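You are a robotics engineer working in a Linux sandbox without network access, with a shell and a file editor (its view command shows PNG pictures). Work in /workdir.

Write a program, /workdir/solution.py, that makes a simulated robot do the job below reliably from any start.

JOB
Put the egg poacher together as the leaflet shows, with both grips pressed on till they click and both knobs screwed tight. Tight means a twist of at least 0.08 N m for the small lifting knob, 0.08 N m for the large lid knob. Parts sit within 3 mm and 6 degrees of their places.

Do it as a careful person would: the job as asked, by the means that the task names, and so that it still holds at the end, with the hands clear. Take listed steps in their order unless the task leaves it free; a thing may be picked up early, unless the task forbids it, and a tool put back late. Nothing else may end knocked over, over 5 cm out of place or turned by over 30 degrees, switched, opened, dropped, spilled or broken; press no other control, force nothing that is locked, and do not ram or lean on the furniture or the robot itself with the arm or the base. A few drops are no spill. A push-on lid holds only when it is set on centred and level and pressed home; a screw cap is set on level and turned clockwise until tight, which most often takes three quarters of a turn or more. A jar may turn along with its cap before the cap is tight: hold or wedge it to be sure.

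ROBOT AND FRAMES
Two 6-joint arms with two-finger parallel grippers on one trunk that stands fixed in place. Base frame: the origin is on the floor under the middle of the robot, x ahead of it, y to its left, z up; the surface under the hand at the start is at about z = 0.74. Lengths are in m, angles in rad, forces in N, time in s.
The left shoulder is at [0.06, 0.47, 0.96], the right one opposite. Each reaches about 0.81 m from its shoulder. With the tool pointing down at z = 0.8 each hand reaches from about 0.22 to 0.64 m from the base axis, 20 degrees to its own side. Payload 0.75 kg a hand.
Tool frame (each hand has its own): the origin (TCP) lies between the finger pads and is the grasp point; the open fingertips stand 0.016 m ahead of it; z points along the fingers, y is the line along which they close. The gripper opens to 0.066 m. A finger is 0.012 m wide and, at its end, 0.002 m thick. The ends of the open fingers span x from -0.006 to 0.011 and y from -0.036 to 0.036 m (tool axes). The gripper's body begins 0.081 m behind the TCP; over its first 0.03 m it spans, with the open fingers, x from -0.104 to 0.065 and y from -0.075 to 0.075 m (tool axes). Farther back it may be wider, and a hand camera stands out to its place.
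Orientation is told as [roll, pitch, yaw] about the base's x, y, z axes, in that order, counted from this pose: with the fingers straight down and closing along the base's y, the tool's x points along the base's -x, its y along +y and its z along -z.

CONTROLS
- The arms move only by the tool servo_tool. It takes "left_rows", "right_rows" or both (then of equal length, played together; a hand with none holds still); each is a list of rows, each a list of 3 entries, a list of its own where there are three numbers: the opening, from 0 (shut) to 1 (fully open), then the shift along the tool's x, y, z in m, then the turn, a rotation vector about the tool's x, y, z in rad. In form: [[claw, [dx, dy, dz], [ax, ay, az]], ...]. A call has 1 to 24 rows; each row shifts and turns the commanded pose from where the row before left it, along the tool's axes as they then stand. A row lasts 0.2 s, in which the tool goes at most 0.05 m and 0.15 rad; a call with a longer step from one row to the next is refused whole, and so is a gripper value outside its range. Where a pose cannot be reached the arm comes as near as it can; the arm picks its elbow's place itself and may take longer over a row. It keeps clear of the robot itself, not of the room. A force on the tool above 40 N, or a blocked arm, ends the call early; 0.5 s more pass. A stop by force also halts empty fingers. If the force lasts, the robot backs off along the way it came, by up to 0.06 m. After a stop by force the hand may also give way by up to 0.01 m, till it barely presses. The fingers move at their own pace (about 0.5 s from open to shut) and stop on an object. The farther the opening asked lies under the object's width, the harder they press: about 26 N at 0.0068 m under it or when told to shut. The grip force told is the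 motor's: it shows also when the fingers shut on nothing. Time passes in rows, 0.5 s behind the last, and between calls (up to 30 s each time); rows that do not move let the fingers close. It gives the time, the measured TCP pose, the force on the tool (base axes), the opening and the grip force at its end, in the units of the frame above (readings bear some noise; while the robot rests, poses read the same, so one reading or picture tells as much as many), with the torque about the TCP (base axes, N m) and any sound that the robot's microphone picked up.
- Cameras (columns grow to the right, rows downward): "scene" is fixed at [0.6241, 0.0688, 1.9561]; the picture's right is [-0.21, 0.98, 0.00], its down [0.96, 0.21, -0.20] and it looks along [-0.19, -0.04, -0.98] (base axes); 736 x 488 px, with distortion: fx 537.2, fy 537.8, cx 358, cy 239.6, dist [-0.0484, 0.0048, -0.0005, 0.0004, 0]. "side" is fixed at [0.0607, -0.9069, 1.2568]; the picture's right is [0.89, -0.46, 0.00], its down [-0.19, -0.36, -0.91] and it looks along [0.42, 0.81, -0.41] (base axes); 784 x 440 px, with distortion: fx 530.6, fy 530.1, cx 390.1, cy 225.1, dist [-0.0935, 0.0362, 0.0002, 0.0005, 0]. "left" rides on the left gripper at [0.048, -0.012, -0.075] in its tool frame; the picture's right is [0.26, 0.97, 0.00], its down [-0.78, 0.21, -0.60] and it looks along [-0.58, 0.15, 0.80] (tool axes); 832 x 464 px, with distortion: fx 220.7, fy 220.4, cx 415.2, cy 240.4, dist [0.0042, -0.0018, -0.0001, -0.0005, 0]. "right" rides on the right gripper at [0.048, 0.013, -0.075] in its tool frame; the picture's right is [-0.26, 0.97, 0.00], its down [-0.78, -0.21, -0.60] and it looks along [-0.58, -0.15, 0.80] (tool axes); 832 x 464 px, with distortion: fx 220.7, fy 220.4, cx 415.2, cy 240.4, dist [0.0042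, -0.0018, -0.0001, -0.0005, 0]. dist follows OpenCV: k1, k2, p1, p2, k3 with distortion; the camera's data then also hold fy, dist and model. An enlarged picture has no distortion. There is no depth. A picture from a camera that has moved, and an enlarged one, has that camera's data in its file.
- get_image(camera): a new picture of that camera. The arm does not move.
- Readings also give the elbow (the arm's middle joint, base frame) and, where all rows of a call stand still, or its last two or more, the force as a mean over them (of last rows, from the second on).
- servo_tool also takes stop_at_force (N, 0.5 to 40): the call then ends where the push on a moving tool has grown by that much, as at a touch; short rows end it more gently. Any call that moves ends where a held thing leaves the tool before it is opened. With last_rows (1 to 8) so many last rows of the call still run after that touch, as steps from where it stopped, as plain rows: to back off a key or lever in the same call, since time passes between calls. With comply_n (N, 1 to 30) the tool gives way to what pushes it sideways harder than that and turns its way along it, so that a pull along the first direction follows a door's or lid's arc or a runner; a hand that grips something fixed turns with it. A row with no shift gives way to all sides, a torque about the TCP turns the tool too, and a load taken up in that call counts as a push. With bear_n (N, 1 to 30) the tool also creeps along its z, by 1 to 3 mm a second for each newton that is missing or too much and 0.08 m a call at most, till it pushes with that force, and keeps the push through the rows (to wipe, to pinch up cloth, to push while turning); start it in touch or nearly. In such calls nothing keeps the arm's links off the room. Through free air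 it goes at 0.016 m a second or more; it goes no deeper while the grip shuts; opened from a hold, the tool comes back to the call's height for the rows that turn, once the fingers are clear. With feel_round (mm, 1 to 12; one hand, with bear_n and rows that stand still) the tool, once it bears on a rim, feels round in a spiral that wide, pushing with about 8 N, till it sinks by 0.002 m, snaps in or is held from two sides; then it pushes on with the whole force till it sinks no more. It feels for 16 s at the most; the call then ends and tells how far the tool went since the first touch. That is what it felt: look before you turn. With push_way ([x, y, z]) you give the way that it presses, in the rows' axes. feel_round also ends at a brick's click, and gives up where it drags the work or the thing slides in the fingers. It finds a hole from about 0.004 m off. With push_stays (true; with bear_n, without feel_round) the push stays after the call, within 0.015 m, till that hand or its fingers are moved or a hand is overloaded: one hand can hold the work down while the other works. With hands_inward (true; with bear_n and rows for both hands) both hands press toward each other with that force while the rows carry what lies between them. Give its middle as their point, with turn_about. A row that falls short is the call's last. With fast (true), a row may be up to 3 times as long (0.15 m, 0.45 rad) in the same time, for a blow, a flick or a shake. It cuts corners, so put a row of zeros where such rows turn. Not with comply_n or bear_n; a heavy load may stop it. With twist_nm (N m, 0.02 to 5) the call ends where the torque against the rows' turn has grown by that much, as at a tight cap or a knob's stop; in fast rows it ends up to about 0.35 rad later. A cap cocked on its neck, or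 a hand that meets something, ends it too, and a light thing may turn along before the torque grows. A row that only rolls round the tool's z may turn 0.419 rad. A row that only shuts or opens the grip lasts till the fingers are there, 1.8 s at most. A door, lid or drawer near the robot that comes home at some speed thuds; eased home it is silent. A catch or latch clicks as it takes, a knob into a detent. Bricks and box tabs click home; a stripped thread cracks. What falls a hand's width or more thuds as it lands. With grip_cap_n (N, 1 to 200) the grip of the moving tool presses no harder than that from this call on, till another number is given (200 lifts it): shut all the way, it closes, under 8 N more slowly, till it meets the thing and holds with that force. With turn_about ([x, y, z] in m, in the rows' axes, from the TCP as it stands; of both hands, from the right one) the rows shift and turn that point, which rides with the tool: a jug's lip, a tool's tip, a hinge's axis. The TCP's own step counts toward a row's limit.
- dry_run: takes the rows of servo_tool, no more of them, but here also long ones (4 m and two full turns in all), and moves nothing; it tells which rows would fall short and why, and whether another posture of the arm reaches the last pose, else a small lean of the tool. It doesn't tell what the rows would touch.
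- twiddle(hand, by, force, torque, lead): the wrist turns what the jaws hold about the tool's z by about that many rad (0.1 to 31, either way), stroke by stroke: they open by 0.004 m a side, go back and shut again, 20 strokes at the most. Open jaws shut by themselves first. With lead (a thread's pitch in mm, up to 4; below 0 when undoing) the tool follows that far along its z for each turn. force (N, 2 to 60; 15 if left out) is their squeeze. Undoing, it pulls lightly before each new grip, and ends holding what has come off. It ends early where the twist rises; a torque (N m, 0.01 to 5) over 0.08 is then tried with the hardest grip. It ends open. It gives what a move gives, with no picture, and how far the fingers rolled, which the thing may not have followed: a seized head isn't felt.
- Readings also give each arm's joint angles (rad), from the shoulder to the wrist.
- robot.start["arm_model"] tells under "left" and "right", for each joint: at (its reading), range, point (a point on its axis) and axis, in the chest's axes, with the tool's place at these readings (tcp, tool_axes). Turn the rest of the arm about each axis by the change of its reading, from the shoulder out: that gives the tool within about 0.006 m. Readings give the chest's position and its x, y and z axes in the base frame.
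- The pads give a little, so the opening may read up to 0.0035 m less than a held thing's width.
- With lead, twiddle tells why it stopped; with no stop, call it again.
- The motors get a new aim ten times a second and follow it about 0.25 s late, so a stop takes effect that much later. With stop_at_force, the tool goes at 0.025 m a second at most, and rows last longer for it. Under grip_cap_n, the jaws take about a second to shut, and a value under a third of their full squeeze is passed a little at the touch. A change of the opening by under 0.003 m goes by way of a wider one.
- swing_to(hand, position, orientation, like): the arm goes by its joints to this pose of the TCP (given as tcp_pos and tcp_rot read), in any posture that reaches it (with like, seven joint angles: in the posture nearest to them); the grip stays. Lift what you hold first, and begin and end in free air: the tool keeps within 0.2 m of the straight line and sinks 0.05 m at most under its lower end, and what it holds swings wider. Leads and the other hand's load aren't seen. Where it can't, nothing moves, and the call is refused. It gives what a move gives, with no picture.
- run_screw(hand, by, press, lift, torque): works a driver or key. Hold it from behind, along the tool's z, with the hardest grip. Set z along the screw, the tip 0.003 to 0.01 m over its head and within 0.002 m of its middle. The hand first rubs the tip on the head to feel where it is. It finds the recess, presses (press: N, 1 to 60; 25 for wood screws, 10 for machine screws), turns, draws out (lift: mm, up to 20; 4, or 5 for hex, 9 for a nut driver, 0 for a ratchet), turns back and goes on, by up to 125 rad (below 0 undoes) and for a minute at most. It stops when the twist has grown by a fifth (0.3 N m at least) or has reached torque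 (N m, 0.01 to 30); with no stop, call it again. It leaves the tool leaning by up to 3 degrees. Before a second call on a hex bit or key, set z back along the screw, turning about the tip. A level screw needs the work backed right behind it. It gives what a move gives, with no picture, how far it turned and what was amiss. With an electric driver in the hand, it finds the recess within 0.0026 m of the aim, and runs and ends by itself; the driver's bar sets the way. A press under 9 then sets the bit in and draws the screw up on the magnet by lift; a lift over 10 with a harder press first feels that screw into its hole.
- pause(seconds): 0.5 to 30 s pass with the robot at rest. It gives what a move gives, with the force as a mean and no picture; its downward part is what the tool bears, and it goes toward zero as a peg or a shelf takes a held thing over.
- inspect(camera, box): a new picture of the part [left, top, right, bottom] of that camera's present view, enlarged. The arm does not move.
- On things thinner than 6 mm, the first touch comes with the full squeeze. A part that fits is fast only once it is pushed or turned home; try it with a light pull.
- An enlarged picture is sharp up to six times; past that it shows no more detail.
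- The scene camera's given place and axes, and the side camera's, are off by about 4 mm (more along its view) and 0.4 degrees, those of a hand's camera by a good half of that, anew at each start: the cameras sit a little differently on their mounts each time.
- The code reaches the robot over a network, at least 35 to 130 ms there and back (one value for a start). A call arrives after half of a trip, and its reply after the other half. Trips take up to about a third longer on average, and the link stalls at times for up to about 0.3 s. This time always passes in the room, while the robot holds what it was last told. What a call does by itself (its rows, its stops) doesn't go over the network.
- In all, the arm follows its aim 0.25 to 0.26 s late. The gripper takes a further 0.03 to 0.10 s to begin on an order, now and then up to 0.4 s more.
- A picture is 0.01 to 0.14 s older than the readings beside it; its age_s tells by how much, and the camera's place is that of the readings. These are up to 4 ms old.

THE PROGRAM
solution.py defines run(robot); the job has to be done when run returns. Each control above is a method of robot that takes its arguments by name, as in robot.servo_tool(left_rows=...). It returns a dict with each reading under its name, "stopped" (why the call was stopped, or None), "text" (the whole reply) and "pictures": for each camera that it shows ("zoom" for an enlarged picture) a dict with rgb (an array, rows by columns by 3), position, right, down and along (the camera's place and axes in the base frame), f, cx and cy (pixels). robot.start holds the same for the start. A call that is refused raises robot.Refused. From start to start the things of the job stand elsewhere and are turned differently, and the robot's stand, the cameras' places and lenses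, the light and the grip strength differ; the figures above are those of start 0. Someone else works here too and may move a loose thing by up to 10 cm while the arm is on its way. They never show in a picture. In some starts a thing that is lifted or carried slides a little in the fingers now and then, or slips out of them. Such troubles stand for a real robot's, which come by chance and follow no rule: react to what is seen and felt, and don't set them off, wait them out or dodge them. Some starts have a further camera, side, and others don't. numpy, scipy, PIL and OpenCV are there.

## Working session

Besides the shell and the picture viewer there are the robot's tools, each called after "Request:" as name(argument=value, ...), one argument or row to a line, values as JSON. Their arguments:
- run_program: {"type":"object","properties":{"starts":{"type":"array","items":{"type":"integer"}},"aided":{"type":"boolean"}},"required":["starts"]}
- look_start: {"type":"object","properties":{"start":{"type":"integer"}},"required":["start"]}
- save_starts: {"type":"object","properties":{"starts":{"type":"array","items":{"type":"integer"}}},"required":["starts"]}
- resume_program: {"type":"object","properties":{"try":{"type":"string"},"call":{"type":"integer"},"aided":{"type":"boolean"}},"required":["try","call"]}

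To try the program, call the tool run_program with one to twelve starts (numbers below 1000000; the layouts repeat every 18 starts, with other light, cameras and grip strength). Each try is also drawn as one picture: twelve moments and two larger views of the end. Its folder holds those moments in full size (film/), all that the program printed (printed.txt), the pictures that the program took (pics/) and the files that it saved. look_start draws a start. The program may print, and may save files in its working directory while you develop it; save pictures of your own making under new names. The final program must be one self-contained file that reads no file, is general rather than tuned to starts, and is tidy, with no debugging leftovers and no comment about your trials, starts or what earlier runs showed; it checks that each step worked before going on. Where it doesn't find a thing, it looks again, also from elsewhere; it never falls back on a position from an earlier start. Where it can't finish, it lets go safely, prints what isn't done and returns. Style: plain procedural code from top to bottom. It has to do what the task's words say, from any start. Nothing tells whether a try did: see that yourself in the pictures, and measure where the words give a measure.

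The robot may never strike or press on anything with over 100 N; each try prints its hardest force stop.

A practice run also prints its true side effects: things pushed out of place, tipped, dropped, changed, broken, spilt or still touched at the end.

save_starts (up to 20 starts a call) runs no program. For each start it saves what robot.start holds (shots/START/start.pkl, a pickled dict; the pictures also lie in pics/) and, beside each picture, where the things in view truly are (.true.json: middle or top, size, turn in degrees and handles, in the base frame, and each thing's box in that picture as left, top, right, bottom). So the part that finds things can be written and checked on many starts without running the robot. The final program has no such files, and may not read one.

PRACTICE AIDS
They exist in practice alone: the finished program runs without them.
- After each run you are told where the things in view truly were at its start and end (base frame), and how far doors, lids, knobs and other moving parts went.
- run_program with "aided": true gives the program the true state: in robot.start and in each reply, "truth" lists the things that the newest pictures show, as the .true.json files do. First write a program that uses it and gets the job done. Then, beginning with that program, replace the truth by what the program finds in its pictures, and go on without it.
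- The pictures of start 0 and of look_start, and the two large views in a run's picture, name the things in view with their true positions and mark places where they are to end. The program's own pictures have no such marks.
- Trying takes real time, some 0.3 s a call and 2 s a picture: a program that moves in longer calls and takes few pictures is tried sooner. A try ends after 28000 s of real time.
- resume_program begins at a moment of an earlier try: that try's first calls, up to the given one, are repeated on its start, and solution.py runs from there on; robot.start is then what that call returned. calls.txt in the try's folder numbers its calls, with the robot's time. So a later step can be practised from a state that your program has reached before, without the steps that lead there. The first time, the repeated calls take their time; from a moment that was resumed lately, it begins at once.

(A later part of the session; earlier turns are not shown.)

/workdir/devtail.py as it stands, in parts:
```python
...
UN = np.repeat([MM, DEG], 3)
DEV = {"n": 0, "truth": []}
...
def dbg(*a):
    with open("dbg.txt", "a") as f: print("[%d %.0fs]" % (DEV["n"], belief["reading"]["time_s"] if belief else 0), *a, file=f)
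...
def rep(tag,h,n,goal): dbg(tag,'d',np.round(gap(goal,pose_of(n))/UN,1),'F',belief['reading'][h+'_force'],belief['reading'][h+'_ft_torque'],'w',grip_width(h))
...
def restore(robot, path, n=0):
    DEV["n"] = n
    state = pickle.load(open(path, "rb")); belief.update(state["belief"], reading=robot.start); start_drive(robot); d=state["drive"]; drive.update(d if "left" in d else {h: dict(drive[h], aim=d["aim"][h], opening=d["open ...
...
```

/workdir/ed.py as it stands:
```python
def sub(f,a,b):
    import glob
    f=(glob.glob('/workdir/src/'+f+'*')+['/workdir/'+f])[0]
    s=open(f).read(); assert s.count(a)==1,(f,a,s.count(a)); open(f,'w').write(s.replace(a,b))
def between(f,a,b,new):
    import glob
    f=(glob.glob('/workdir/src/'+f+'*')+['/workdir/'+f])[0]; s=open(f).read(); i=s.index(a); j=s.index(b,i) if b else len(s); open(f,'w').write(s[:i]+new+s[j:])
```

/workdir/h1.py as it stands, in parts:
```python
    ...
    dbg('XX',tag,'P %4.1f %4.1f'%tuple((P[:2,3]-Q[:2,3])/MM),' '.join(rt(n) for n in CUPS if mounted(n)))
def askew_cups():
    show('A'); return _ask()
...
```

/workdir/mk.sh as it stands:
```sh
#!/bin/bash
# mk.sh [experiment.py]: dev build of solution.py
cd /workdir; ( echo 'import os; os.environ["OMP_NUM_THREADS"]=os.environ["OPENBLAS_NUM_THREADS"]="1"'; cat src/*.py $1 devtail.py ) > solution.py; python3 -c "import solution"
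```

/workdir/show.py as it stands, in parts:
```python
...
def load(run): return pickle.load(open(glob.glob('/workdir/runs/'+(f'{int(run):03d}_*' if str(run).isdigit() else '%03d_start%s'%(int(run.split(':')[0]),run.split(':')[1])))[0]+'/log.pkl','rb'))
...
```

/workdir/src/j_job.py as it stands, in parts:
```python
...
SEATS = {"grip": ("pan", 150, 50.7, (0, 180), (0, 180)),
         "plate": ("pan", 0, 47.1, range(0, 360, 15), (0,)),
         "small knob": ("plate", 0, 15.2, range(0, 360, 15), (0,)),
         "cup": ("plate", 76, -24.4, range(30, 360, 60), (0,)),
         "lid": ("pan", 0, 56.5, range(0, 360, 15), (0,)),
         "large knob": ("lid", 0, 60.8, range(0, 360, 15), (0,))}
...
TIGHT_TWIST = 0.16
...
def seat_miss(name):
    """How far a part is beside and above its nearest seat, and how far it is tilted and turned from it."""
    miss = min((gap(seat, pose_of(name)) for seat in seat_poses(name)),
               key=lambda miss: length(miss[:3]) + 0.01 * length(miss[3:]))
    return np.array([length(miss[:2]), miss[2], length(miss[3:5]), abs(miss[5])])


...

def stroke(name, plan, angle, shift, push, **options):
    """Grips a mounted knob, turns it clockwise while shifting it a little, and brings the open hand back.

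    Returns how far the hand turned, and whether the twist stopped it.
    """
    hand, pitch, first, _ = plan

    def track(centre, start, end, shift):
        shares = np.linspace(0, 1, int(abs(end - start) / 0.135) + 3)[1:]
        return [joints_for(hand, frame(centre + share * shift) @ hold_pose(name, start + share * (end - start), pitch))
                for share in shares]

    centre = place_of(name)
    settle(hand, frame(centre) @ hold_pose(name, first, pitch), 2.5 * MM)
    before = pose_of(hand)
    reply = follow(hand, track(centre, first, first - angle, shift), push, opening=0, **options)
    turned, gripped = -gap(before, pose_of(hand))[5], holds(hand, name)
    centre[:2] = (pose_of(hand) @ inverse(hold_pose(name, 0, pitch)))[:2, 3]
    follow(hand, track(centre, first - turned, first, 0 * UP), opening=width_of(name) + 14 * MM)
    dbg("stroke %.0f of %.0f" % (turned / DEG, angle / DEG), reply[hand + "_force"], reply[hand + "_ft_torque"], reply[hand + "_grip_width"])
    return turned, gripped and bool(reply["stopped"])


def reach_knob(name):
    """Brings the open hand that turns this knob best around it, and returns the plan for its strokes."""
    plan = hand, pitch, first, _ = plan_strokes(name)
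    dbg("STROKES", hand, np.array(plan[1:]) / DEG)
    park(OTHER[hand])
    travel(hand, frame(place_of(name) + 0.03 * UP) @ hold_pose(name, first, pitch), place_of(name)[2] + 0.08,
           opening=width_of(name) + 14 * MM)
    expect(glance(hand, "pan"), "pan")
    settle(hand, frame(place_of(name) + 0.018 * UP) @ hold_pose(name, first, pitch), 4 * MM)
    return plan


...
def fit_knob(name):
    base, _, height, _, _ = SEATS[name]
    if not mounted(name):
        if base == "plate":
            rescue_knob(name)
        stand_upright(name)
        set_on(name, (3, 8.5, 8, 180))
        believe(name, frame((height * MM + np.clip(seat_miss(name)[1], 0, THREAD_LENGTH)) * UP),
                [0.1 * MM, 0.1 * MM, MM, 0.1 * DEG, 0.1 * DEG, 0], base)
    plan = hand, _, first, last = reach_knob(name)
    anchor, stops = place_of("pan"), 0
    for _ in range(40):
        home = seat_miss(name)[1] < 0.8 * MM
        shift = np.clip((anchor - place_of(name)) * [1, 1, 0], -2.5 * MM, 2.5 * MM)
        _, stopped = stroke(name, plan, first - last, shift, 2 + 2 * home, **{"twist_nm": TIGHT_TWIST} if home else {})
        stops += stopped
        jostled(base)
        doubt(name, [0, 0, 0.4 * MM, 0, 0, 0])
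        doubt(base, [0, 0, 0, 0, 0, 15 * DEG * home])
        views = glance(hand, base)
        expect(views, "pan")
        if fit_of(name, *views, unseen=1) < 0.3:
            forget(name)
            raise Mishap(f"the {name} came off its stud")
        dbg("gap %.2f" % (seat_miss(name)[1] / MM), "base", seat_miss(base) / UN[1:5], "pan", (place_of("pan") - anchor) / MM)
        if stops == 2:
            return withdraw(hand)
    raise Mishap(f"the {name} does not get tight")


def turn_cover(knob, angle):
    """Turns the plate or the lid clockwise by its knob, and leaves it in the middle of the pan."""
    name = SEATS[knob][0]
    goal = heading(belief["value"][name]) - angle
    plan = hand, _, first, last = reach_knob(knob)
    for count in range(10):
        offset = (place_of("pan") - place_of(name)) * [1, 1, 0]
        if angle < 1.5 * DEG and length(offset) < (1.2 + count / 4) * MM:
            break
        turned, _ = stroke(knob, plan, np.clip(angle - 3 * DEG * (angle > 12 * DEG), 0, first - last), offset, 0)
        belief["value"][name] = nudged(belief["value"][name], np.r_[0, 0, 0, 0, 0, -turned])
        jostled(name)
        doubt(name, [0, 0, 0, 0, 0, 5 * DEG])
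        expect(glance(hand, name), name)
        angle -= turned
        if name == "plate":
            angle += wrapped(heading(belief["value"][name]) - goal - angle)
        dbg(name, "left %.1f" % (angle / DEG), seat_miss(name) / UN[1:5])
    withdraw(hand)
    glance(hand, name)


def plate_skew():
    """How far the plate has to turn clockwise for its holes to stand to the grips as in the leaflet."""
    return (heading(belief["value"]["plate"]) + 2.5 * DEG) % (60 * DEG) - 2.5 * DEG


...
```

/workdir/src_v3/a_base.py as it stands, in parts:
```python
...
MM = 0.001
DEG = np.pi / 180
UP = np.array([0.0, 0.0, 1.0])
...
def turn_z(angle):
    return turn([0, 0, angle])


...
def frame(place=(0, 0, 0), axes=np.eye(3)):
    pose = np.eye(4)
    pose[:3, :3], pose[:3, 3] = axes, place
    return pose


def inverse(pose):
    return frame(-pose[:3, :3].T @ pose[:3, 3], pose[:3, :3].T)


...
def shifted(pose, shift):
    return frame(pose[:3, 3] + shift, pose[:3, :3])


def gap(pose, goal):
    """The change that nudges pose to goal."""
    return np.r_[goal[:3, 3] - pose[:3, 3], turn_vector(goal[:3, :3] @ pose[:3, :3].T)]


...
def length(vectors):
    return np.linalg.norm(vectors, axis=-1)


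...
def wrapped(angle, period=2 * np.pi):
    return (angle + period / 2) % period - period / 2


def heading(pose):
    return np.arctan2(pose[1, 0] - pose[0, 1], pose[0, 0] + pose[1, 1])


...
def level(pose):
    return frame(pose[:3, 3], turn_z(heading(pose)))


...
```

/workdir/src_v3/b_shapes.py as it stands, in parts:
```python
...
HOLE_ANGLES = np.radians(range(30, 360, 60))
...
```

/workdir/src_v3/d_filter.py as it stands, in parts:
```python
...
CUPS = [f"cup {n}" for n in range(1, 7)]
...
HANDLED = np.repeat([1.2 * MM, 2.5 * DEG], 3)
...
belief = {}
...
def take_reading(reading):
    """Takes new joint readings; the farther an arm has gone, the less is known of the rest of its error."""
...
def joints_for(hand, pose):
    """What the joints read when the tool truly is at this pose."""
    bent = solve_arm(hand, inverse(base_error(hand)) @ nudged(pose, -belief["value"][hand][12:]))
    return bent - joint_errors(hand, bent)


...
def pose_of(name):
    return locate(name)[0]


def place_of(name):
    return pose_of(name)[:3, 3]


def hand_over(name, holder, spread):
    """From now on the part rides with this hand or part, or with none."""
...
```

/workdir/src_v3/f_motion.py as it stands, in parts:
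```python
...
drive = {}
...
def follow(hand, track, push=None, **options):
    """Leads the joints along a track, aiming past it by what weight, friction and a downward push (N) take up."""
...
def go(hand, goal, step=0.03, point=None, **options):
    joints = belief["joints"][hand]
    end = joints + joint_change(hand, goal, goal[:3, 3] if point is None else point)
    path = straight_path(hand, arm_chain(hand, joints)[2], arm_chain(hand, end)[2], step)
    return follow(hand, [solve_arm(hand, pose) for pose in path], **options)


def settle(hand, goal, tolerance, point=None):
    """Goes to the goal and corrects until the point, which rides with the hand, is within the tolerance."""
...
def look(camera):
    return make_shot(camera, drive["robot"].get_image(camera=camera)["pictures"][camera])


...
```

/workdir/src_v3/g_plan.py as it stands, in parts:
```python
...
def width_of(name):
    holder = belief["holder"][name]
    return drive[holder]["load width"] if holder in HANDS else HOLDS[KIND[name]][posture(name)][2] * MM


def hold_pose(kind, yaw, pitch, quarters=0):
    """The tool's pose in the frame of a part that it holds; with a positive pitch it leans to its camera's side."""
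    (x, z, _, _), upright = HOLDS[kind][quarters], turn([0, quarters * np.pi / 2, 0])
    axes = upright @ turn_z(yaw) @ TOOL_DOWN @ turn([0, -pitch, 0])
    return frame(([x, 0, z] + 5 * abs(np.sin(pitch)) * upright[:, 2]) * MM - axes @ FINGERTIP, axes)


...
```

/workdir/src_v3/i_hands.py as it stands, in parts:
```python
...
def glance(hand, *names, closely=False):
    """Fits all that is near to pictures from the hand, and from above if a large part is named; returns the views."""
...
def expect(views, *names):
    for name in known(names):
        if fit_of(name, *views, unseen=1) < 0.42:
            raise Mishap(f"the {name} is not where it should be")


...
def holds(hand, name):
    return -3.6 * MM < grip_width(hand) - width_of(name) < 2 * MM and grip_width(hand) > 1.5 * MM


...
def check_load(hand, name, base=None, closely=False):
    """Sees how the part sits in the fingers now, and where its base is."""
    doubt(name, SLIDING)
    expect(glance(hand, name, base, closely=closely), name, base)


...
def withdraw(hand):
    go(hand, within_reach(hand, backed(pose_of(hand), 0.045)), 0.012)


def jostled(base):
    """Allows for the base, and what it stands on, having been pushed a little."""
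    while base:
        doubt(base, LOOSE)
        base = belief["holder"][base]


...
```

```bash
cd /workdir && cat > e.py <<'E'

def tr(tag):
    T=belief['reading'].get('truth') if tag!='img' else DEV['truth']
    if isinstance(T,dict): T=T['things']
    P=[t for t in T if t['name']=='cup plate']; Q=[t for t in T if t['name']=='poaching pan']
    if not P or not Q: return dbg('TR none')
    P,Q=P[0],Q[0]; out=[]
    for t in T:
        if t['name']=='poaching cup':
            d=np.array(t['centre'])-P['centre']; a=min(HOLE_ANGLES+P['yaw']*DEG,key=lambda a:length(d[:2]-0.076*turn_z(a)[:2,0])); e=turn_z(a).T@d/MM
            out.append('%4.0f:(%4.1f %4.1f %2.0f)'%(wrapped(a)/DEG,e[0]-76,e[1],wrapped(t['yaw']*DEG-a)/DEG))
    dbg('TR',tag,'P',np.round((np.array(P['centre'])-Q['centre'])/MM),P['tilt'],' '.join(out))
_play=play
def play(hand,aims,opening=None,**o):
    if opening is not None and len(aims):
        _play(hand,[],opening); look('scene'); tr('img'); 
    r=_play(hand,aims,None if len(aims) else opening,**o); dbg('played',len(aims),opening); look('scene'); tr('img'); return r
def run(robot):
    restore(robot,'/workdir/runs/015_start10/ck_fit_coverlid.pkl',501)
    look('scene'); tr('img')
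    for k in range(4):
        turn_cover('small knob',plate_skew()+60*DEG)
        dbg('EST',"; ".join("%s" % np.round(seat_miss(n) / UN[1:5], 1) for n in CUPS))
E
./mk.sh e.py
```

```text
(no output)
```

Request:
resume_program(
  try="015_start10",
  call=501,
  aided=true,
)

```text
start 10: the program ran to its end; ended at 676 s after 0 calls; force stops 0; side effects: none; picture: runs/016_start10/film.png
truly, at the start (base frame, m): poaching pan middle [0.522, 0.021, 0.784], turned -92.0 degrees; cup plate middle [0.587, 0.421, 0.764], turned -50.0 degrees; poaching cup middle [0.36, 0.342, 0.776], turned 88.0 degrees; poaching cup middle [0.357, 0.242, 0.776], turned 88.0 degrees; poaching cup middle [0.329, 0.15, 0.776], turned 18.0 degrees; poaching cup middle [0.345, -0.088, 0.776], turned -92.0 degrees; poaching cup middle [0.341, -0.188, 0.776], turned -92.0 degrees; poaching cup middle [0.338, -0.288, 0.776], turned -92.0 degrees; poacher lid middle [0.511, -0.297, 0.787], turned -92.0 degrees; pan grip middle [0.376, 0.486, 0.761], turned 157.0 degrees; pan grip middle [0.338, -0.378, 0.763], turned -92.0 degrees; small lifting knob middle [0.323, 0.052, 0.765], turned -26.0 degrees; large lid knob middle [0.346, -0.009, 0.766], turned -92.0 degrees; long beech board middle [0.477, 0.023, 0.746], turned -92.0 degrees
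truly, at the end (base frame, m): poaching pan middle [0.517, 0.021, 0.784], turned -91.0 degrees; cup plate middle [0.515, 0.02, 0.811], turned 149.0 degrees; poaching cup middle [0.478, 0.086, 0.799], turned 118.0 degrees; poaching cup middle [0.554, 0.084, 0.799], turned 60.0 degrees; poaching cup middle [0.591, 0.019, 0.799], turned -2.0 degrees; poaching cup middle [0.475, -0.046, 0.799], turned -120.0 degrees; poaching cup middle [0.439, 0.021, 0.799], turned 179.0 degrees; poaching cup middle [0.552, -0.047, 0.799], turned -62.0 degrees; poacher lid middle [0.5, -0.244, 0.787], turned -93.0 degrees; pan grip middle [0.52, 0.171, 0.814], turned 88.0 degrees; pan grip middle [0.513, -0.129, 0.814], turned 89.0 degrees; small lifting knob middle [0.515, 0.02, 0.827], turned -132.0 degrees; large lid knob middle [0.346, -0.009, 0.766], turned -92.0 degrees; long beech board middle [0.477, 0.023, 0.746], turned -92.0 degrees; egg poacher leaflet middle [0.822, 0.026, 0.873], turned -88.0 degrees
bot.start); start_drive(robot); d=state["drive"]; drive.update(d if "left" in d else {h: dict(drive[h], aim=d["aim"][h], opening=d["opening"][h], way=d["way"][h]) for h in HANDS}); take_reading(robot.start)
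                                                                                                ~~~~~~~~~~~^^^^^^^
  File "solution.py", line 835, in start_drive
    drive.update(robot=robot, heard="", lenses={camera: make_shot(camera, robot.start["pictures"][camera])
                                                                          ~~~~~~~~~~~~~~~~~~~~~~~^^^^^^^^
KeyError: 'scene'
```

```bash
cd /workdir && python3 - <<'E'
from ed import *
between('devtail.py','    state = pickle.load(open(path, "rb"))','def save_overlay','    state = pickle.load(open(path, "rb")); belief.update(state["belief"], reading=robot.start); drive.update(state["drive"], robot=robot); take_reading(robot.start)\n')
E
./mk.sh e.py
```

```text
(no output)
```

Request:
resume_program(
  try="015_start10",
  call=501,
  aided=true,
)

```text
start 10: the program ran to its end; ended at 822 s after 205 calls; force stops 0; side effects: none; picture: runs/017_start10/film.png
truly, at the start (base frame, m): poaching pan middle [0.522, 0.021, 0.784], turned -92.0 degrees; cup plate middle [0.587, 0.421, 0.764], turned -50.0 degrees; poaching cup middle [0.36, 0.342, 0.776], turned 88.0 degrees; poaching cup middle [0.357, 0.242, 0.776], turned 88.0 degrees; poaching cup middle [0.329, 0.15, 0.776], turned 18.0 degrees; poaching cup middle [0.345, -0.088, 0.776], turned -92.0 degrees; poaching cup middle [0.341, -0.188, 0.776], turned -92.0 degrees; poaching cup middle [0.338, -0.288, 0.776], turned -92.0 degrees; poacher lid middle [0.511, -0.297, 0.787], turned -92.0 degrees; pan grip middle [0.376, 0.486, 0.761], turned 157.0 degrees; pan grip middle [0.338, -0.378, 0.763], turned -92.0 degrees; small lifting knob middle [0.323, 0.052, 0.765], turned -26.0 degrees; large lid knob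 middle [0.346, -0.009, 0.766], turned -92.0 degrees; long beech board middle [0.477, 0.023, 0.746], turned -92.0 degrees
truly, at the end (base frame, m): poaching pan middle [0.514, 0.022, 0.784], turned -92.0 degrees; cup plate middle [0.514, 0.02, 0.811], turned -90.0 degrees; poaching cup middle [0.475, -0.046, 0.799], turned -119.0 degrees; poaching cup middle [0.437, 0.021, 0.799], turned -176.0 degrees; poaching cup middle [0.475, 0.087, 0.799], turned 120.0 degrees; poaching cup middle [0.59, 0.021, 0.799], turned -4.0 degrees; poaching cup middle [0.552, -0.047, 0.799], turned -64.0 degrees; poaching cup middle [0.552, 0.087, 0.799], turned 65.0 degrees; poacher lid middle [0.5, -0.244, 0.787], turned -93.0 degrees; pan grip middle [0.52, 0.172, 0.814], turned 87.0 degrees; pan grip middle [0.509, -0.128, 0.814], turned 88.0 degrees; small lifting knob middle [0.514, 0.02, 0.827], turned -12.0 degrees; large lid knob middle [0.346, -0.009, 0.766], turned -92.0 degrees; long beech board middle [0.477, 0.023, 0.746], turned -92.0 degrees; egg poacher leaflet middle [0.822, 0.026, 0.873], turned -88.0 degrees
```

```bash
cd /workdir; grep -E 'TR|EST|played|stroke|left [-0-9]' runs/017_start10/dbg.txt | grep -v obs | python3 -c "
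import sys,re
last=''
for l in sys.stdin:
    l=l.rstrip()
    if 'played' in l: tag=l.split('played')[1][:9]; continue
    if 'TR' in l:
        b=l.split('img')[1]
        if b!=last: print(l[:5],globals().get('tag',''),b)
        last=b
    else: print(l[:170])
" | head -90
```

```text
[502    P [-2. -1. 27.] 0  119:(-0.3  0.4 -1)   59:(-1.1 -0.5  1)   -1:( 0.0  0.3 -1) -121:( 1.2 -0.3  1)  179:( 0.0  0.3  0)  -61:( 0.5 -0.1 -1)Traceback (most recent call last):
  File "<string>", line 8, in <module>
    b=l.split('img')[1]
      ~~~~~~~~~~~~~~^^^
IndexError: list index out of range
```

```bash
cd /workdir && cat > tr.sh <<'E'
grep -E ' TR |EST|played|stroke|left [-0-9]' runs/${1/:/_start}/dbg.txt | grep -v obs | python3 -c "
import sys,re
last=''
for l in sys.stdin:
    l=l.rstrip()
    if 'played' in l: tag=l.split('played')[1][:9]; continue
    if ' TR img' in l:
        b=l.split('img')[1]
        if b!=last: print(l[:5],globals().get('tag',''),b)
        last=b
    else: print(l[:170])
" | sed 's/  */ /g'
E
bash tr.sh 017:10 | head -75
```

```text
[502 P [-2. -1. 27.] 0 119:(-0.3 0.4 -1) 59:(-1.1 -0.5 1) -1:( 0.0 0.3 -1) -121:( 1.2 -0.3 1) 179:( 0.0 0.3 0) -61:( 0.5 -0.1 -1)
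[518 1 None P [-2. -1. 27.] 0 119:(-0.3 0.4 -1) 59:(-1.1 -0.5 1) -1:( 0.0 0.3 -1) -121:( 1.2 -0.3 1) 179:(-1.0 0.3 0) -61:( 0.5 -0.1 -1)
[520 9 0 P [-2. 1. 28.] 0 67:( 0.5 -1.2 -1) 7:( 2.4 -1.6 0) -53:( 1.8 0.2 -1) -173:( 0.8 1.7 0) 127:( 0.6 -1.4 -1) -113:( 0.7 1.0 2)
[522 9 0 P [-2. 1. 27.] 0 67:( 0.5 -1.2 -1) 7:( 2.4 -1.6 0) -53:( 1.8 0.2 -1) -173:( 0.8 1.7 0) 127:( 0.6 -1.4 -1) -113:( 0.7 1.0 2)
[524 9 0.04 P [-1. 1. 27.] 0 67:( 0.2 -0.3 -1) 7:( 1.5 -0.5 0) -53:( 1.2 -0.6 -1) -173:( 1.8 1.5 0) 127:( 1.2 -0.6 -1) -113:( 1.1 0.1 2)
[524 697s] stroke 57 of 57 [4.9, -6.1, -2.6] [0.24, -0.12, 0.12] 0.0242
[526 697s] plate left 8.0 [2.03 0.98 0.28 6.99]
[532 1 None P [-1. 1. 27.] 0 67:( 0.5 -1.2 -1) 7:( 1.4 -1.4 0) -53:( 1.2 -0.6 -1) -173:( 1.8 1.5 0) 127:( 1.2 -0.6 -1) -113:( 1.1 0.1 2)
[534 3 0 P [ 0. 1. 27.] 0 63:( 0.5 -0.3 0) 3:( 2.1 -0.1 0) -57:( 1.1 1.2 -0) -177:( 1.3 3.0 1) 123:( 0.5 0.4 0) -117:( 1.8 1.5 3)
[538 707s] stroke 8 of 8 [2.8, -7.2, 1.1] [0.07, 0.05, 0.32] 0.024
[540 707s] plate left 4.9 [0.36 0.76 0.21 4.89]
[544 1 None P [ 0. 0. 27.] 0 64:( 0.5 -1.6 -1) 4:( 2.2 -0.5 0) -56:( 1.1 -0.1 -1) -176:( 1.2 0.6 0) 124:(-0.3 -0.4 -1) -116:( 0.5 0.6 2)
[546 2 0 P [-1. -1. 27.] 0 61:( 0.5 0.1 -1) 1:( 2.0 -0.4 0) -59:( 1.2 0.3 -1) -179:( 2.0 1.6 1) 121:(-0.2 -0.0 0) -119:( 0.5 0.1 2)
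[548 2 0 P [-1. -1. 27.] 0 61:( 0.5 0.1 -1) 1:( 2.0 -0.4 0) -59:( 1.2 0.3 -1) -179:( 2.0 0.6 1) 121:(-0.2 -0.0 0) -119:( 0.5 0.1 2)
[550 715s] stroke 5 of 5 [4.5, -8.5, -1.9] [0.21, 0.13, 0.22] 0.024
[552 715s] plate left 2.7 [0.85 0.38 2.12 2.69]
[554 2 0.04 P [-1. -1. 27.] 0 61:( 0.5 0.1 -1) 1:( 2.0 0.6 0) -59:( 0.3 0.8 -1) -179:( 2.0 0.6 1) 121:(-0.2 -0.0 0) -119:( 0.5 0.1 2)
[556 2 0 P [-1. -2. 27.] 0 59:( 1.2 -0.3 -1) -1:( 2.0 0.4 0) -61:( 0.1 1.2 -1) 179:( 2.0 1.4 1) 119:( 0.5 -0.1 0) -121:( 0.7 0.6 2)
[558 2 0 P [-1. -2. 27.] 0 59:( 1.2 -0.3 -1) -1:( 2.0 0.4 0) -61:( 0.1 1.2 -1) 179:( 2.0 0.4 1) 119:( 0.5 -0.1 0) -121:(-0.2 0.0 2)
[560 722s] stroke 2 of 3 [5.7, -8.7, -1.7] [0.15, 0.04, 0.23] 0.0243
[562 722s] plate left 0.5 [2.44 0.47 0.23 0.48]
[564 2 0.04 P [-1. -2. 27.] 0 59:( 1.2 -0.3 -1) -1:( 2.0 0.4 0) -61:( 0.1 1.2 -1) 179:( 2.0 1.4 1) 119:( 0.5 -0.1 0) -121:( 0.7 0.6 2)
[566 2 0 P [-1. -2. 27.] 0 58:( 0.8 -0.3 -1) -2:( 2.0 0.7 0) -62:( 0.1 0.3 -1) 178:( 2.0 0.7 1) 118:( 0.9 -0.1 0) -122:( 0.3 0.5 2)
[570 729s] stroke 1 of 0 [5.8, -9.7, -0.9] [0.24, 0.13, 0.17] 0.0246
[572 729s] plate left -0.5 [ 1.62 -0.07 0.26 0.46]
[576 732s] EST [0.4 0.4 0.5 0.2]; [ 1.4 -0. 0.4 0.4]; [3.4 0.4 0.3 1.4]; [1.4 0.3 0.3 0.6]; [0.9 0.2 0.2 1.1]; [0.6 0.3 0.3 0.4]
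[590 1 None P [-1. 0. 28.] 0 58:( 0.0 -0.9 -1) -2:( 2.1 -0.3 0) -62:( 0.9 -0.1 -1) 178:( 1.0 1.7 0) 118:(-0.8 0.8 0) -122:( 0.3 0.5 2)
[592 9 0 P [-1. 1. 28.] 0 4:( 0.2 0.7 0) -56:( 1.7 0.7 0) -116:( 0.5 0.6 -1) 124:( 2.2 1.5 0) 64:( 0.5 0.6 0) -176:( 1.2 0.6 3)
[594 9 0 P [-1. 1. 27.] 0 4:( 0.2 -0.3 -1) -56:( 2.5 0.1 0) -116:( 0.5 0.6 -1) 124:( 2.2 1.5 0) 64:( 0.5 0.6 0) -176:( 1.2 0.6 3)
[596 748s] stroke 56 of 57 [5.7, -6.7, 0.1] [0.0, 0.15, 0.02] 0.0242
[598 748s] plate left 5.5 [0.78 0.07 0.37 5.49]
[602 1 None P [-1. 0. 27.] 0 4:( 0.2 0.7 -1) -56:( 1.7 0.7 0) -116:( 0.5 0.6 -1) 124:( 1.7 0.7 1) 64:( 0.5 0.6 -1) -176:( 1.2 0.6 3)
[604 2 0 P [-2. 0. 27.] 0 -1:( 1.0 0.3 0) -61:( 2.4 1.1 1) -121:( 0.1 1.4 0) 119:( 1.5 1.6 1) 59:( 0.7 0.6 -1) 179:( 1.0 1.3 3)
[606 2 0 P [-2. 0. 27.] 0 -1:( 1.0 0.3 0) -61:( 2.4 1.1 0) -121:( 0.1 1.4 0) 119:( 1.5 1.6 1) 59:( 0.7 0.6 -1) 179:( 1.0 1.3 3)
[608 755s] stroke 6 of 5 [5.8, -8.6, -1.0] [0.22, 0.04, 0.25] 0.0238
[610 755s] plate left 0.8 [ 0.63 -0.21 0.26 0.81]
[614 758s] EST [0.8 0.5 0.1 0. ]; [ 1.5 -0.1 0.6 0.3]; [3.2 0.3 0.3 0.3]; [1.4 0.3 0.3 0.4]; [0.6 0.1 0.6 1. ]; [0.6 0.4 0.3 0.4]
[628 1 None P [-2. -1. 27.] 0 -1:( 1.0 1.3 0) -61:( 1.5 1.6 1) -121:(-0.7 0.9 0) 119:( 1.0 0.8 1) 59:( 0.7 0.6 -1) 179:( 1.0 0.3 3)
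[630 9 0 P [-2. 1. 27.] 0 -46:( 1.8 -0.1 -1) -106:( 1.6 1.4 0) -166:( 0.4 0.5 0) 74:( 2.4 -1.4 0) 14:( 2.1 -0.9 -3) 134:( 0.4 -0.1 3)
[634 774s] stroke 57 of 58 [6.3, -6.3, -2.0] [0.24, -0.13, 0.08] 0.0237
[636 774s] plate left 14.8 [ 0.67 -0.1 0.19 0.19]
[640 1 None P [-1. 0. 27.] 0 -46:( 0.4 -0.1 -1) -106:( 1.9 0.5 -1) -166:( 1.1 -0.7 0) 74:( 2.2 -0.5 0) 14:( 1.1 -0.7 -3) 134:( 0.4 -0.1 4)
[642 3 0 P [-1. -1. 27.] 0 -57:( 0.5 0.4 -1) -117:( 2.3 0.6 0) -177:( 1.1 -0.0 0) 63:( 2.3 0.6 0) 3:( 1.2 1.0 -3) 123:( 1.9 0.7 5)
[646 781s] stroke 11 of 12 [3.0, -6.1, -2.4] [0.07, 0.12, 0.17] 0.024
[648 781s] plate left 4.4 [1.81 0.06 0.16 4.37]
[650 3 0.04 P [-1. -1. 27.] 0 -57:( 1.4 -0.2 -1) -117:( 2.3 0.6 0) -177:( 0.2 1.0 0) 63:( 1.8 -0.8 0) 3:( 1.1 -0.0 -3) 123:( 0.0 -0.5 5)
[652 2 0 P [-2. 1. 27.] 0 -61:( 1.0 0.8 -1) -121:( 2.4 1.6 0) 179:(-0.0 1.3 0) 59:( 2.5 -0.6 0) -1:( 1.0 0.3 -3) 119:(-0.3 0.4 5)
[656 788s] stroke 4 of 4 [5.3, -8.1, -3.2] [0.02, -0.11, 0.13] 0.0241
[658 788s] plate left 0.5 [0.97 0.03 0.16 0.51]
[662 790s] EST [ 1.9 -0.1 0.2 0. ]; [1.2 0.1 0.2 5.1]; [3.1 0.5 0.5 0.3]; [1.4 0.2 0.1 0.8]; [ 0.7 -0.1 0.5 1.3]; [0.6 0. 0.1 0.4]
[674 2 None P [-2. 0. 27.] 0 -61:( 0.1 1.2 -1) -121:( 1.5 1.1 0) 179:( 0.0 0.3 0) 59:( 3.4 -0.1 0) -1:( 1.0 1.3 -3) 119:( 0.5 -0.1 5)
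[676 9 0 P [-1. 1. 27.] 0 -106:( 0.6 1.2 1) -166:( 1.6 1.3 0) 134:( 0.4 1.3 0) 14:( 2.3 0.0 0) -46:( 1.1 0.6 -3) 74:( 0.9 0.2 5)
[680 805s] stroke 57 of 57 [4.6, -5.4, -2.7] [0.06, -0.13, 0.24] 0.024
[682 805s] plate left 15.2 [1.91 0.11 0.05 0.19]
[684 9 0.04 P [-1. 1. 27.] 0 -106:( 0.6 1.2 1) -166:( 1.6 1.3 0) 134:( 1.1 0.6 0) 14:( 2.3 0.0 0) -46:( 1.1 0.6 -3) 74:( 1.9 0.5 5)
[686 3 0 P [-1. 0. 28.] 0 -117:( 0.0 0.6 1) -177:( 1.2 1.0 0) 123:( 0.5 0.4 -0) 3:( 1.2 1.0 -4) -57:( 1.1 1.2 -4) 63:( 1.4 0.1 5)
[688 3 0 P [-1. 0. 27.] 0 -117:( 0.9 1.0 1) -177:( 2.2 0.9 0) 123:( 0.5 0.4 -0) 3:( 1.2 1.0 -4) -57:( 1.1 1.2 -4) 63:( 1.4 0.1 5)
[690 812s] stroke 11 of 12 [6.8, -8.9, -3.5] [0.11, -0.11, 0.21] 0.0241
[692 812s] plate left 4.6 [1.73 0.12 0.02 4.58]
[694 3 0.04 P [-1. 1. 27.] 0 -117:( 0.9 1.0 1) -177:( 1.2 2.0 0) 123:( 0.3 1.8 -0) 3:( 1.2 1.0 -4) -57:( 1.9 0.7 -3) 63:( 1.4 0.1 6)
[696 2 0 P [ 0. -2. 27.] 0 -120:( 0.7 -0.8 1) -180:( 1.0 -1.0 4) 120:( 1.5 0.3 -0) 0:(-0.0 1.0 -4) -60:( 1.0 -0.6 -4) 60:( 1.0 0.6 5)
[700 818s] stroke 4 of 5 [4.5, -7.7, -1.0] [0.09, 0.16, 0.25] 0.0241
[702 818s] plate left 1.3 [1.36 0.09 0.01 1.25]
[706 821s] EST [1.7 0.6 0.4 0.1]; [1.4 0.1 0.2 5. ]; [1.5 0.3 0.7 3.5]; [1.9 0.1 0.2 3.7]; [2. 0.2 0. 0.9]; [1.8 0.1 0.2 0.4]
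```

```bash
cd /workdir && python3 - <<'E'
from ed import *
between('j','def stroke(name','def reach_knob','''def sweep(name, plan, start, end, centre, shift=0):
    """The track on which the hand of a plan swings round a knob from one yaw to another, shifting as it goes."""
    hand, pitch, _, _ = plan
    return [joints_for(hand, frame(centre + share * shift) @ hold_pose(name, start + share * (end - start), pitch))
            for share in np.linspace(0, 1, int(abs(end - start) / 0.135) + 3)[1:]]


def stroke(name, plan, shift, push, **options):
    """Grips a mounted knob, turns it clockwise and brings the open hand back; tells whether the twist stopped it."""
    hand, pitch, first, last = plan
    centre = place_of(name)
    settle(hand, frame(centre) @ hold_pose(name, first, pitch), 2.5 * MM)
    before = pose_of(hand)
    reply = follow(hand, sweep(name, plan, first, last, centre, shift), push, opening=0, **options)
    turned, gripped = -gap(before, pose_of(hand))[5], holds(hand, name)
    centre[:2] = (pose_of(hand) @ inverse(hold_pose(name, 0, pitch)))[:2, 3]
    follow(hand, sweep(name, plan, first - turned, first, centre), opening=width_of(name) + 14 * MM)
    dbg("stroke %.0f of %.0f" % (turned / DEG, (first - last) / DEG), reply[hand + "_force"], reply[hand + "_ft_torque"], reply[hand + "_grip_width"])
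    return gripped and bool(reply["stopped"])


''')
sub('j','''        _, stopped = stroke(name, plan, first - last, shift, 2 + 2 * home, **{"twist_nm": TIGHT_TWIST} if home else {})
        stops += stopped
''','''        stops += stroke(name, plan, shift, 2 + 2 * home, **{"twist_nm": TIGHT_TWIST} if home else {})
''')
between('j','def turn_cover','def askew_cups','''def swing_cover(knob, plan, angle):
    """Lifts the plate or the lid a little by its knob, turns it and sets it down in the middle of the pan."""
    name, (hand, pitch, first, last) = SEATS[knob][0], plan
    start, lift = (first + last - angle) / 2, 4 * MM
    seat = frame(SEATS[name][2] * MM * UP, turn_z(heading(belief["value"][name]) + angle))

    def tool(height):
        return shifted(level(pose_of("pan")) @ seat, height * UP) @ inverse(belief["value"][name])

    yaw = heading(pose_of(hand) @ inverse(hold_pose(knob, 0, pitch)))
    follow(hand, sweep(knob, plan, start + wrapped(yaw - start), start, place_of(knob)))
    settle(hand, frame(place_of(knob)) @ hold_pose(knob, start, pitch), 1.5 * MM)
    hand_over(name, hand, HANDLED)
    try:
        go(hand, shifted(pose_of(hand), lift * UP), 0.002, opening=0)
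        follow(hand, sweep(knob, plan, start, start + angle, place_of(knob), (place_of("pan") - place_of(name)) * [1, 1, 0]))
        jostled("pan")
        check_load(hand, name, "pan")
        settle(hand, tool(lift / 2), MM, place_of(name))
        rep("swung", hand, name, level(pose_of("pan")) @ seat)
        go(hand, tool(0), 0.001, place_of(name), push=2)
    finally:
        hand_over(name, "pan", HANDLED)
    play(hand, [], opening=width_of(knob) + 14 * MM)
    expect(glance(hand, name), name)


def turn_cover(knob, angle):
    """Turns the plate or the lid by its knob, and leaves it in the middle of the pan."""
    name = SEATS[knob][0]
    plan = hand, _, first, last = reach_knob(knob)
    for count in range(8):
        if abs(angle) < 2 * DEG and seat_miss(name)[0] < (1.3 + count / 5) * MM:
            break
        before = heading(belief["value"][name])
        swing_cover(knob, plan, np.clip(angle, last - first - 5 * DEG, first - last + 5 * DEG))
        angle -= wrapped(heading(belief["value"][name]) - before) if name == "plate" else angle
        dbg(name, "left %.1f" % (angle / DEG), seat_miss(name) / UN[1:5])
    withdraw(hand)
    glance(hand, name)


def plate_skew():
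    """How far the plate's holes are turned from standing to the grips as in the leaflet."""
    return wrapped(heading(belief["value"]["plate"]), 60 * DEG)


''')
sub('e.py',"turn_cover('small knob',plate_skew()+60*DEG)","turn_cover('small knob',-plate_skew()+(60 if k<2 else -60)*DEG)")
E
./mk.sh e.py
```

```text
(no output)
```

Request:
resume_program(
  try="015_start10",
  call=501,
  aided=true,
)

```text
start 10: the program ran to its end; ended at 812 s after 177 calls; force stops 0; side effects: poacher lifter is still touched; picture: runs/018_start10/film.png
truly, at the start (base frame, m): poaching pan middle [0.522, 0.021, 0.784], turned -92.0 degrees; cup plate middle [0.587, 0.421, 0.764], turned -50.0 degrees; poaching cup middle [0.36, 0.342, 0.776], turned 88.0 degrees; poaching cup middle [0.357, 0.242, 0.776], turned 88.0 degrees; poaching cup middle [0.329, 0.15, 0.776], turned 18.0 degrees; poaching cup middle [0.345, -0.088, 0.776], turned -92.0 degrees; poaching cup middle [0.341, -0.188, 0.776], turned -92.0 degrees; poaching cup middle [0.338, -0.288, 0.776], turned -92.0 degrees; poacher lid middle [0.511, -0.297, 0.787], turned -92.0 degrees; pan grip middle [0.376, 0.486, 0.761], turned 157.0 degrees; pan grip middle [0.338, -0.378, 0.763], turned -92.0 degrees; small lifting knob middle [0.323, 0.052, 0.765], turned -26.0 degrees; large lid knob middle [0.346, -0.009, 0.766], turned -92.0 degrees; long beech board middle [0.477, 0.023, 0.746], turned -92.0 degrees
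truly, at the end (base frame, m): poaching pan middle [0.516, 0.021, 0.784], turned -91.0 degrees; cup plate middle [0.517, 0.02, 0.812], turned 147.0 degrees; poaching cup middle [0.481, 0.087, 0.799], turned 117.0 degrees; poaching cup middle [0.559, 0.083, 0.8], turned 57.0 degrees; poaching cup middle [0.593, 0.016, 0.8], turned -6.0 degrees; poaching cup middle [0.476, -0.046, 0.799], turned -121.0 degrees; poaching cup middle [0.44, 0.022, 0.799], turned 179.0 degrees; poaching cup middle [0.552, -0.048, 0.8], turned -63.0 degrees; poacher lid middle [0.5, -0.244, 0.787], turned -93.0 degrees; pan grip middle [0.52, 0.171, 0.814], turned 88.0 degrees; pan grip middle [0.512, -0.129, 0.814], turned 89.0 degrees; small lifting knob middle [0.517, 0.02, 0.828], turned -122.0 degrees; large lid knob middle [0.346, -0.009, 0.766], turned -92.0 degrees; long beech board middle [0.477, 0.023, 0.746], turned -92.0 degrees; egg poacher leaflet middle [0.822, 0.026, 0.873], turned -88.0 degrees
(angle, last - first - 5 * DEG, first - last + 5 * DEG))
    ~~~~~~~~~~~^^^^^^^^^^^^^^^^^^^^^^^^^^^^^^^^^^^^^^^^^^^^^^^^^^^^^^^^^^^^^^^^^^^^^^^^^^^^
  File "solution.py", line 1859, in swing_cover
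    check_load(hand, name, "pan")
    ~~~~~~~~~~^^^^^^^^^^^^^^^^^^^
  File "solution.py", line 1525, in check_load
    expect(glance(hand, name, base, closely=closely), name, base)
    ~~~~~~^^^^^^^^^^^^^^^^^^^^^^^^^^^^^^^^^^^^^^^^^^^^^^^^^^^^^^^
  File "solution.py", line 1464, in expect
    raise Mishap(f"the {name} is not where it should be")
<run_path>.Mishap: the plate is not where it should be
```

```bash
cd /workdir; sed -i 's/|stroke|/|stroke|swung|Error|/' tr.sh; bash tr.sh 018:10 | head -75
```

```text
[502 P [-2. -1. 27.] 0 119:(-0.3 0.4 -1) 59:(-1.1 -0.5 1) -1:( 0.0 0.3 -1) -121:( 1.2 -0.3 1) 179:( 0.0 0.3 0) -61:( 0.5 -0.1 -1)
[518 1 None P [-1. -1. 27.] 0 119:(-0.3 0.4 0) 59:(-1.1 -0.5 1) -1:( 0.0 0.3 -1) -121:( 0.3 -0.8 1) 179:(-1.0 0.3 0) -61:( 0.5 -0.1 -1)
[520 3 0 P [ 0. 0. 28.] 0 119:( 0.1 1.2 0) 59:(-0.2 0.0 1) -1:( 0.0 0.3 -1) -121:( 0.3 -0.8 1) 179:( 0.0 -0.7 0) -61:( 0.1 -1.0 -1)
[522 9 None P [ 2. 1. 28.] 0 145:( 0.3 0.9 0) 85:( 0.4 -1.3 1) 25:( 1.0 -0.6 -2) -95:( 2.2 0.8 2) -155:( 0.9 1.7 1) -35:( 0.0 -0.5 -1)
[526 2 None P [ 1. 1. 27.] 0 145:( 0.3 0.9 0) 85:(-0.6 -1.4 1) 25:( 1.0 -0.6 -2) -95:( 2.2 0.8 2) -155:( 0.9 1.7 1) -35:( 0.8 0.1 -1)
[528 1 None P [ 1. 1. 27.] 0 145:( 0.3 0.9 -1) 85:( 0.4 -1.3 0) 25:( 0.5 -1.5 -3) -95:( 2.3 -0.2 1) -155:( 0.5 0.7 1) -35:( 0.6 -1.3 -1)
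[530 1 None P [ 0. 1. 28.] 0 144:( 0.0 0.8 -1) 84:(-0.5 -1.1 0) 24:( 0.2 -1.1 -2) -96:( 2.4 0.2 2) -156:( 1.0 0.8 1) -36:( 0.4 -1.4 -1)
[532 1 None P [ 0. 0. 28.] 0 144:( 0.0 0.8 -1) 84:(-0.4 -2.1 0) 24:( 0.2 -1.1 -3) -96:( 2.5 -0.8 1) -156:( 1.0 0.8 1) -36:( 0.4 -1.4 -1)
[534 1 None P [ 0. 0. 28.] 0 144:( 0.0 0.8 -1) 84:(-0.4 -2.1 0) 24:(-0.3 -2.0 -3) -96:( 2.5 -0.8 1) -156:( 1.0 0.8 1) -36:( 0.4 -1.4 -1)
[536 1 None P [ 1. 0. 29.] 1 144:( 0.0 0.8 -1) 84:( 0.6 -2.0 0) 24:( 1.5 -0.6 -2) -96:( 2.4 0.2 2) -156:( 0.1 1.2 1) -36:( 0.6 0.0 -1)
[536 706s] swung d [ 0.7 0.8 2.1 -0.1 -0.3 0.2] F [3.7, -3.1, -5.0] [-0.05, 0.01, -0.04] w 0.0245
[538 3 None P [ 0. 1. 27.] 0 144:( 0.0 0.8 -1) 84:(-0.4 -2.1 0) 24:( 0.2 -1.1 -3) -96:( 2.4 0.2 1) -156:( 1.0 0.8 1) -36:( 0.4 -1.4 -1)
[542 709s] plate left -8.9 [1.35 0.04 0.37 6.14]
[548 1 None P [-1. 0. 27.] 0 144:(-0.2 -0.6 -1) 84:(-0.4 -2.1 0) 24:( 0.2 -1.1 -3) -96:( 1.3 1.1 1) -156:(-0.4 0.3 1) -36:( 1.2 -0.8 -1)
[550 3 0 P [-1. 1. 27.] 0 144:( 0.6 0.0 -1) 84:(-0.5 -1.1 0) 24:(-0.8 -0.7 -3) -96:( 1.4 0.1 1) -156:( 0.6 -0.2 1) -36:(-0.2 -0.6 -1)
[552 3 None P [-2. 0. 27.] 0 142:(-0.6 -0.7 -1) 82:( 0.1 -2.4 -1) 22:(-0.1 -1.6 -3) -98:( 1.6 0.8 1) -158:(-0.2 0.7 1) -38:( 0.8 -0.9 -1)
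[556 1 None P [-2. 0. 28.] 0 138:(-0.3 -0.4 -1) 78:(-0.9 -2.4 -1) 18:( 0.2 -1.6 -3) -102:( 1.7 0.2 1) -162:(-0.1 0.6 1) -42:( 0.4 -1.2 -1)
[558 1 None P [-2. 0. 28.] 0 136:(-0.3 0.8 0) 76:(-0.6 -0.8 0) 16:( 0.9 -0.2 -3) -104:( 1.9 1.9 2) -164:( 0.2 1.0 1) -44:( 0.4 0.1 -1)
[560 1 None P [-1. 1. 28.] 0 136:(-0.3 0.8 0) 76:(-0.3 -1.7 0) 16:( 0.6 -1.2 -3) -104:( 1.9 1.9 2) -164:( 0.5 2.0 1) -44:( 1.1 -0.6 -1)
[562 1 None P [ 0. 0. 29.] 0 136:(-0.3 0.8 -1) 76:(-0.3 -1.7 -1) 16:(-0.6 -1.9 -3) -104:( 2.3 -0.0 1) -164:( 0.2 1.0 1) -44:( 0.4 -1.3 -1)
[562 725s] swung d [-0.4 -0.4 1.3 -0. -0.1 -0.3] F [-3.2, 2.7, -2.2] [0.02, 0.05, -0.01] w 0.0241
[564 2 None P [ 0. 1. 27.] 0 136:(-0.3 0.8 0) 76:(-0.3 -1.7 0) 16:( 0.6 -1.2 -3) -104:( 1.9 1.9 2) -164:( 0.2 1.0 1) -44:( 0.4 0.1 -1)
[568 727s] plate left -1.9 [0.99 0.17 0.42 1.91]
[572 730s] EST [21.5 0.3 0.3 1.5]; [19.8 -0. 0.2 13.1]; [20.4 0.2 0.3 15.2]; [22.4 -0. 0.2 10.6]; [19.6 0.3 0.1 17. ]; [22.3 0.1 0.3 8.3]
[588 3 0 P [ 0. 1. 28.] 0 136:(-0.3 0.8 0) 76:(-0.6 -0.8 0) 16:(-0.0 0.1 -3) -104:( 1.1 0.7 2) -164:( 0.2 1.0 1) -44:( 0.4 0.1 -1)
[590 9 None P [-1. 2. 28.] 0 154:(-0.9 1.0 0) 94:(-0.9 -1.2 0) 34:( 0.5 -1.0 -3) -86:( 2.2 0.5 2) -146:( 0.8 1.2 1) -26:( 0.9 -0.3 -1)
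[594 2 None P [-1. -1. 28.] 0 152:(-0.4 0.6 0) 92:(-0.0 -1.7 0) 32:( 0.3 -0.5 -3) -88:( 2.1 1.3 2) -148:( 0.0 0.9 2) -28:( 0.9 0.1 0)
[596 1 None P [ 1. 2. 28.] 0 152:(-0.4 0.6 -1) 92:(-1.0 -1.6 -1) 32:(-0.2 -1.4 -3) -88:( 2.0 -0.7 1) -148:( 0.8 0.3 1) -28:( 0.5 -1.2 -1)
[598 1 None P [ 0. 2. 28.] 0 151:( 0.1 1.0 0) 91:(-0.0 -1.3 0) 31:( 0.7 -0.6 -3) -89:( 2.0 0.6 2) -149:( 0.3 0.8 1) -29:( 0.5 0.1 -1)
[600 1 None P [ 0. 1. 28.] 0 151:( 0.5 0.1 0) 91:(-0.0 -1.3 0) 31:( 0.7 -0.6 -3) -89:( 2.0 0.6 2) -149:( 0.3 0.8 1) -29:( 0.5 0.1 -1)
[602 1 None P [ 0. 1. 28.] 0 151:(-0.8 0.5 -1) 91:(-1.0 -2.3 -1) 31:( 0.1 -1.4 -3) -89:( 2.0 0.6 1) -149:( 0.3 0.8 1) -29:( 1.5 -1.6 -1)
[602 757s] swung d [-0.2 0.3 1. 0. -0.1 -0.3] F [2.4, -4.4, -5.5] [0.07, 0.03, 0.05] w 0.0242
[604 2 None P [ 0. 1. 28.] 0 151:(-0.8 0.5 0) 91:(-0.0 -2.3 0) 31:( 0.1 -1.4 -3) -89:( 2.0 0.6 1) -149:( 0.3 0.8 1) -29:( 1.0 -0.8 -1)
[606 0 0.04 P [ 0. 1. 27.] 0 151:(-0.8 0.5 0) 91:(-0.0 -2.3 0) 31:( 0.7 -0.6 -3) -89:( 2.0 0.6 2) -149:( 0.3 0.8 1) -29:( 1.0 -0.8 -1)
[608 759s] plate left -6.8 [1.08 0.26 0.76 6.72]
[616 1 None P [ 0. 1. 27.] 0 151:( 0.1 1.0 0) 91:(-0.0 -1.3 0) 31:( 0.1 -1.4 -3) -89:( 2.0 0.6 1) -149:( 0.3 0.8 1) -29:( 1.0 -0.8 -1)
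[618 3 0 P [-1. 2. 27.] 0 151:(-0.8 0.5 0) 91:(-0.0 -2.3 0) 31:( 0.7 -0.6 -3) -89:( 2.0 0.6 1) -149:( 0.3 0.8 1) -29:( 1.0 -0.8 -1)
[620 2 None P [ 1. -1. 27.] 0 147:( 0.0 0.5 0) 87:( 0.2 -1.0 0) 27:( 0.5 0.3 -3) -93:( 1.1 1.0 2) -153:(-0.4 0.8 1) -33:( 0.0 0.5 0)
[624 1 None P [ 1. -1. 28.] 0 147:( 0.0 0.5 0) 87:( 0.2 -1.0 0) 27:( 0.5 0.3 -3) -93:( 2.1 1.1 2) -153:( 0.0 1.7 1) -33:( 0.5 -0.4 -1)
[626 1 None P [ 1. -1. 28.] 0 147:( 0.0 0.5 0) 87:( 0.2 -2.0 0) 27:( 0.9 -1.0 -3) -93:( 1.1 1.0 2) -153:(-0.4 0.8 1) -33:( 0.5 -0.4 -1)
[626 773s] swung d [ 0.3 -0.9 1.9 0.3 0.3 0.1] F [1.0, -2.6, -5.6] [0.06, 0.02, 0.03] w 0.0242
[628 3 None P [ 1. 0. 27.] 0 147:( 0.8 1.0 0) 87:( 0.2 -1.0 0) 27:( 0.0 -0.6 -3) -93:( 2.1 0.1 2) -153:( 0.5 0.3 1) -33:( 0.5 -0.4 -1)
[630 0 0.04 P [ 0. 0. 27.] 0 147:( 0.0 0.5 0) 87:( 0.2 -2.0 0) 27:( 0.9 -1.0 -3) -93:( 2.1 1.1 2) -153:(-0.4 0.8 1) -33:( 1.4 0.2 -1)
[632 776s] plate left -3.1 [0.42 0.45 0.66 3.02]
[638 1 None P [ 0. 0. 28.] 0 147:( 0.0 0.5 0) 87:( 0.2 -2.0 0) 27:( 0.9 -1.0 -3) -93:( 2.1 1.1 1) -153:(-0.4 0.8 1) -33:( 0.5 -0.4 -1)
[640 3 0 P [-1. 1. 28.] 0 147:( 0.0 0.5 -1) 87:(-0.8 -2.1 0) 27:( 0.9 -1.0 -3) -93:( 2.1 1.1 1) -153:(-0.4 0.8 1) -33:( 1.1 -1.2 -1)
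[642 2 None P [ 1. -1. 28.] 0 145:( 0.3 0.9 -1) 85:(-0.6 -1.4 -1) 25:( 0.5 -1.5 -3) -95:( 2.3 -0.2 1) -155:( 0.5 0.7 1) -35:( 0.6 -1.3 -1)
[646 1 None P [ 1. -1. 28.] 0 144:( 0.0 0.8 0) 84:( 0.5 -1.0 0) 24:( 0.6 -0.2 -3) -96:( 1.4 0.1 2) -156:( 1.0 0.8 1) -36:( 0.6 0.0 -1)
[646 786s] swung d [-0.2 -0.5 1.2 0.7 0.5 -0. ] F [-0.4, -1.1, -3.7] [-0.06, -0.04, 0.01] w 0.0241
[648 2 None P [ 1. -1. 27.] 0 144:( 0.0 0.8 0) 84:( 0.5 -1.0 0) 24:( 0.6 -0.2 -3) -96:( 1.3 1.1 2) -156:( 0.1 1.2 1) -36:( 0.6 0.0 -1)
[652 788s] plate left -0.5 [0.41 0.44 0.71 0.44]
[656 792s] EST [34.9 -0.1 0.3 3.6]; [31.2 -0.1 0. 10.7]; [32. -0.3 0.2 22.5]; [33.2 -0. 0.3 5.8]; [33.8 0. 0.2 16.9]; [35.4 -0.2 0.1 1.2]
[672 1 None P [ 1. 0. 27.] 0 144:(-0.6 1.7 0) 84:(-0.5 -1.1 0) 24:( 0.2 -1.1 -3) -96:( 2.3 1.2 2) -156:( 0.5 2.1 1) -36:( 0.6 0.0 0)
[674 3 0 P [ 1. 0. 28.] 0 144:( 0.0 0.8 0) 84:(-0.5 -1.1 0) 24:( 0.6 -0.2 -3) -96:( 2.3 1.2 2) -156:( 0.1 1.2 1) -36:( 0.6 0.0 0)
[676 9 None P [ 1. -1. 28.] 0 118:( 0.1 0.3 -1) 58:(-0.3 -2.2 -1) -2:( 0.1 -1.3 -4) -122:( 1.7 0.2 1) 178:( 1.0 0.7 1) -62:( 0.5 -1.0 -1)
```

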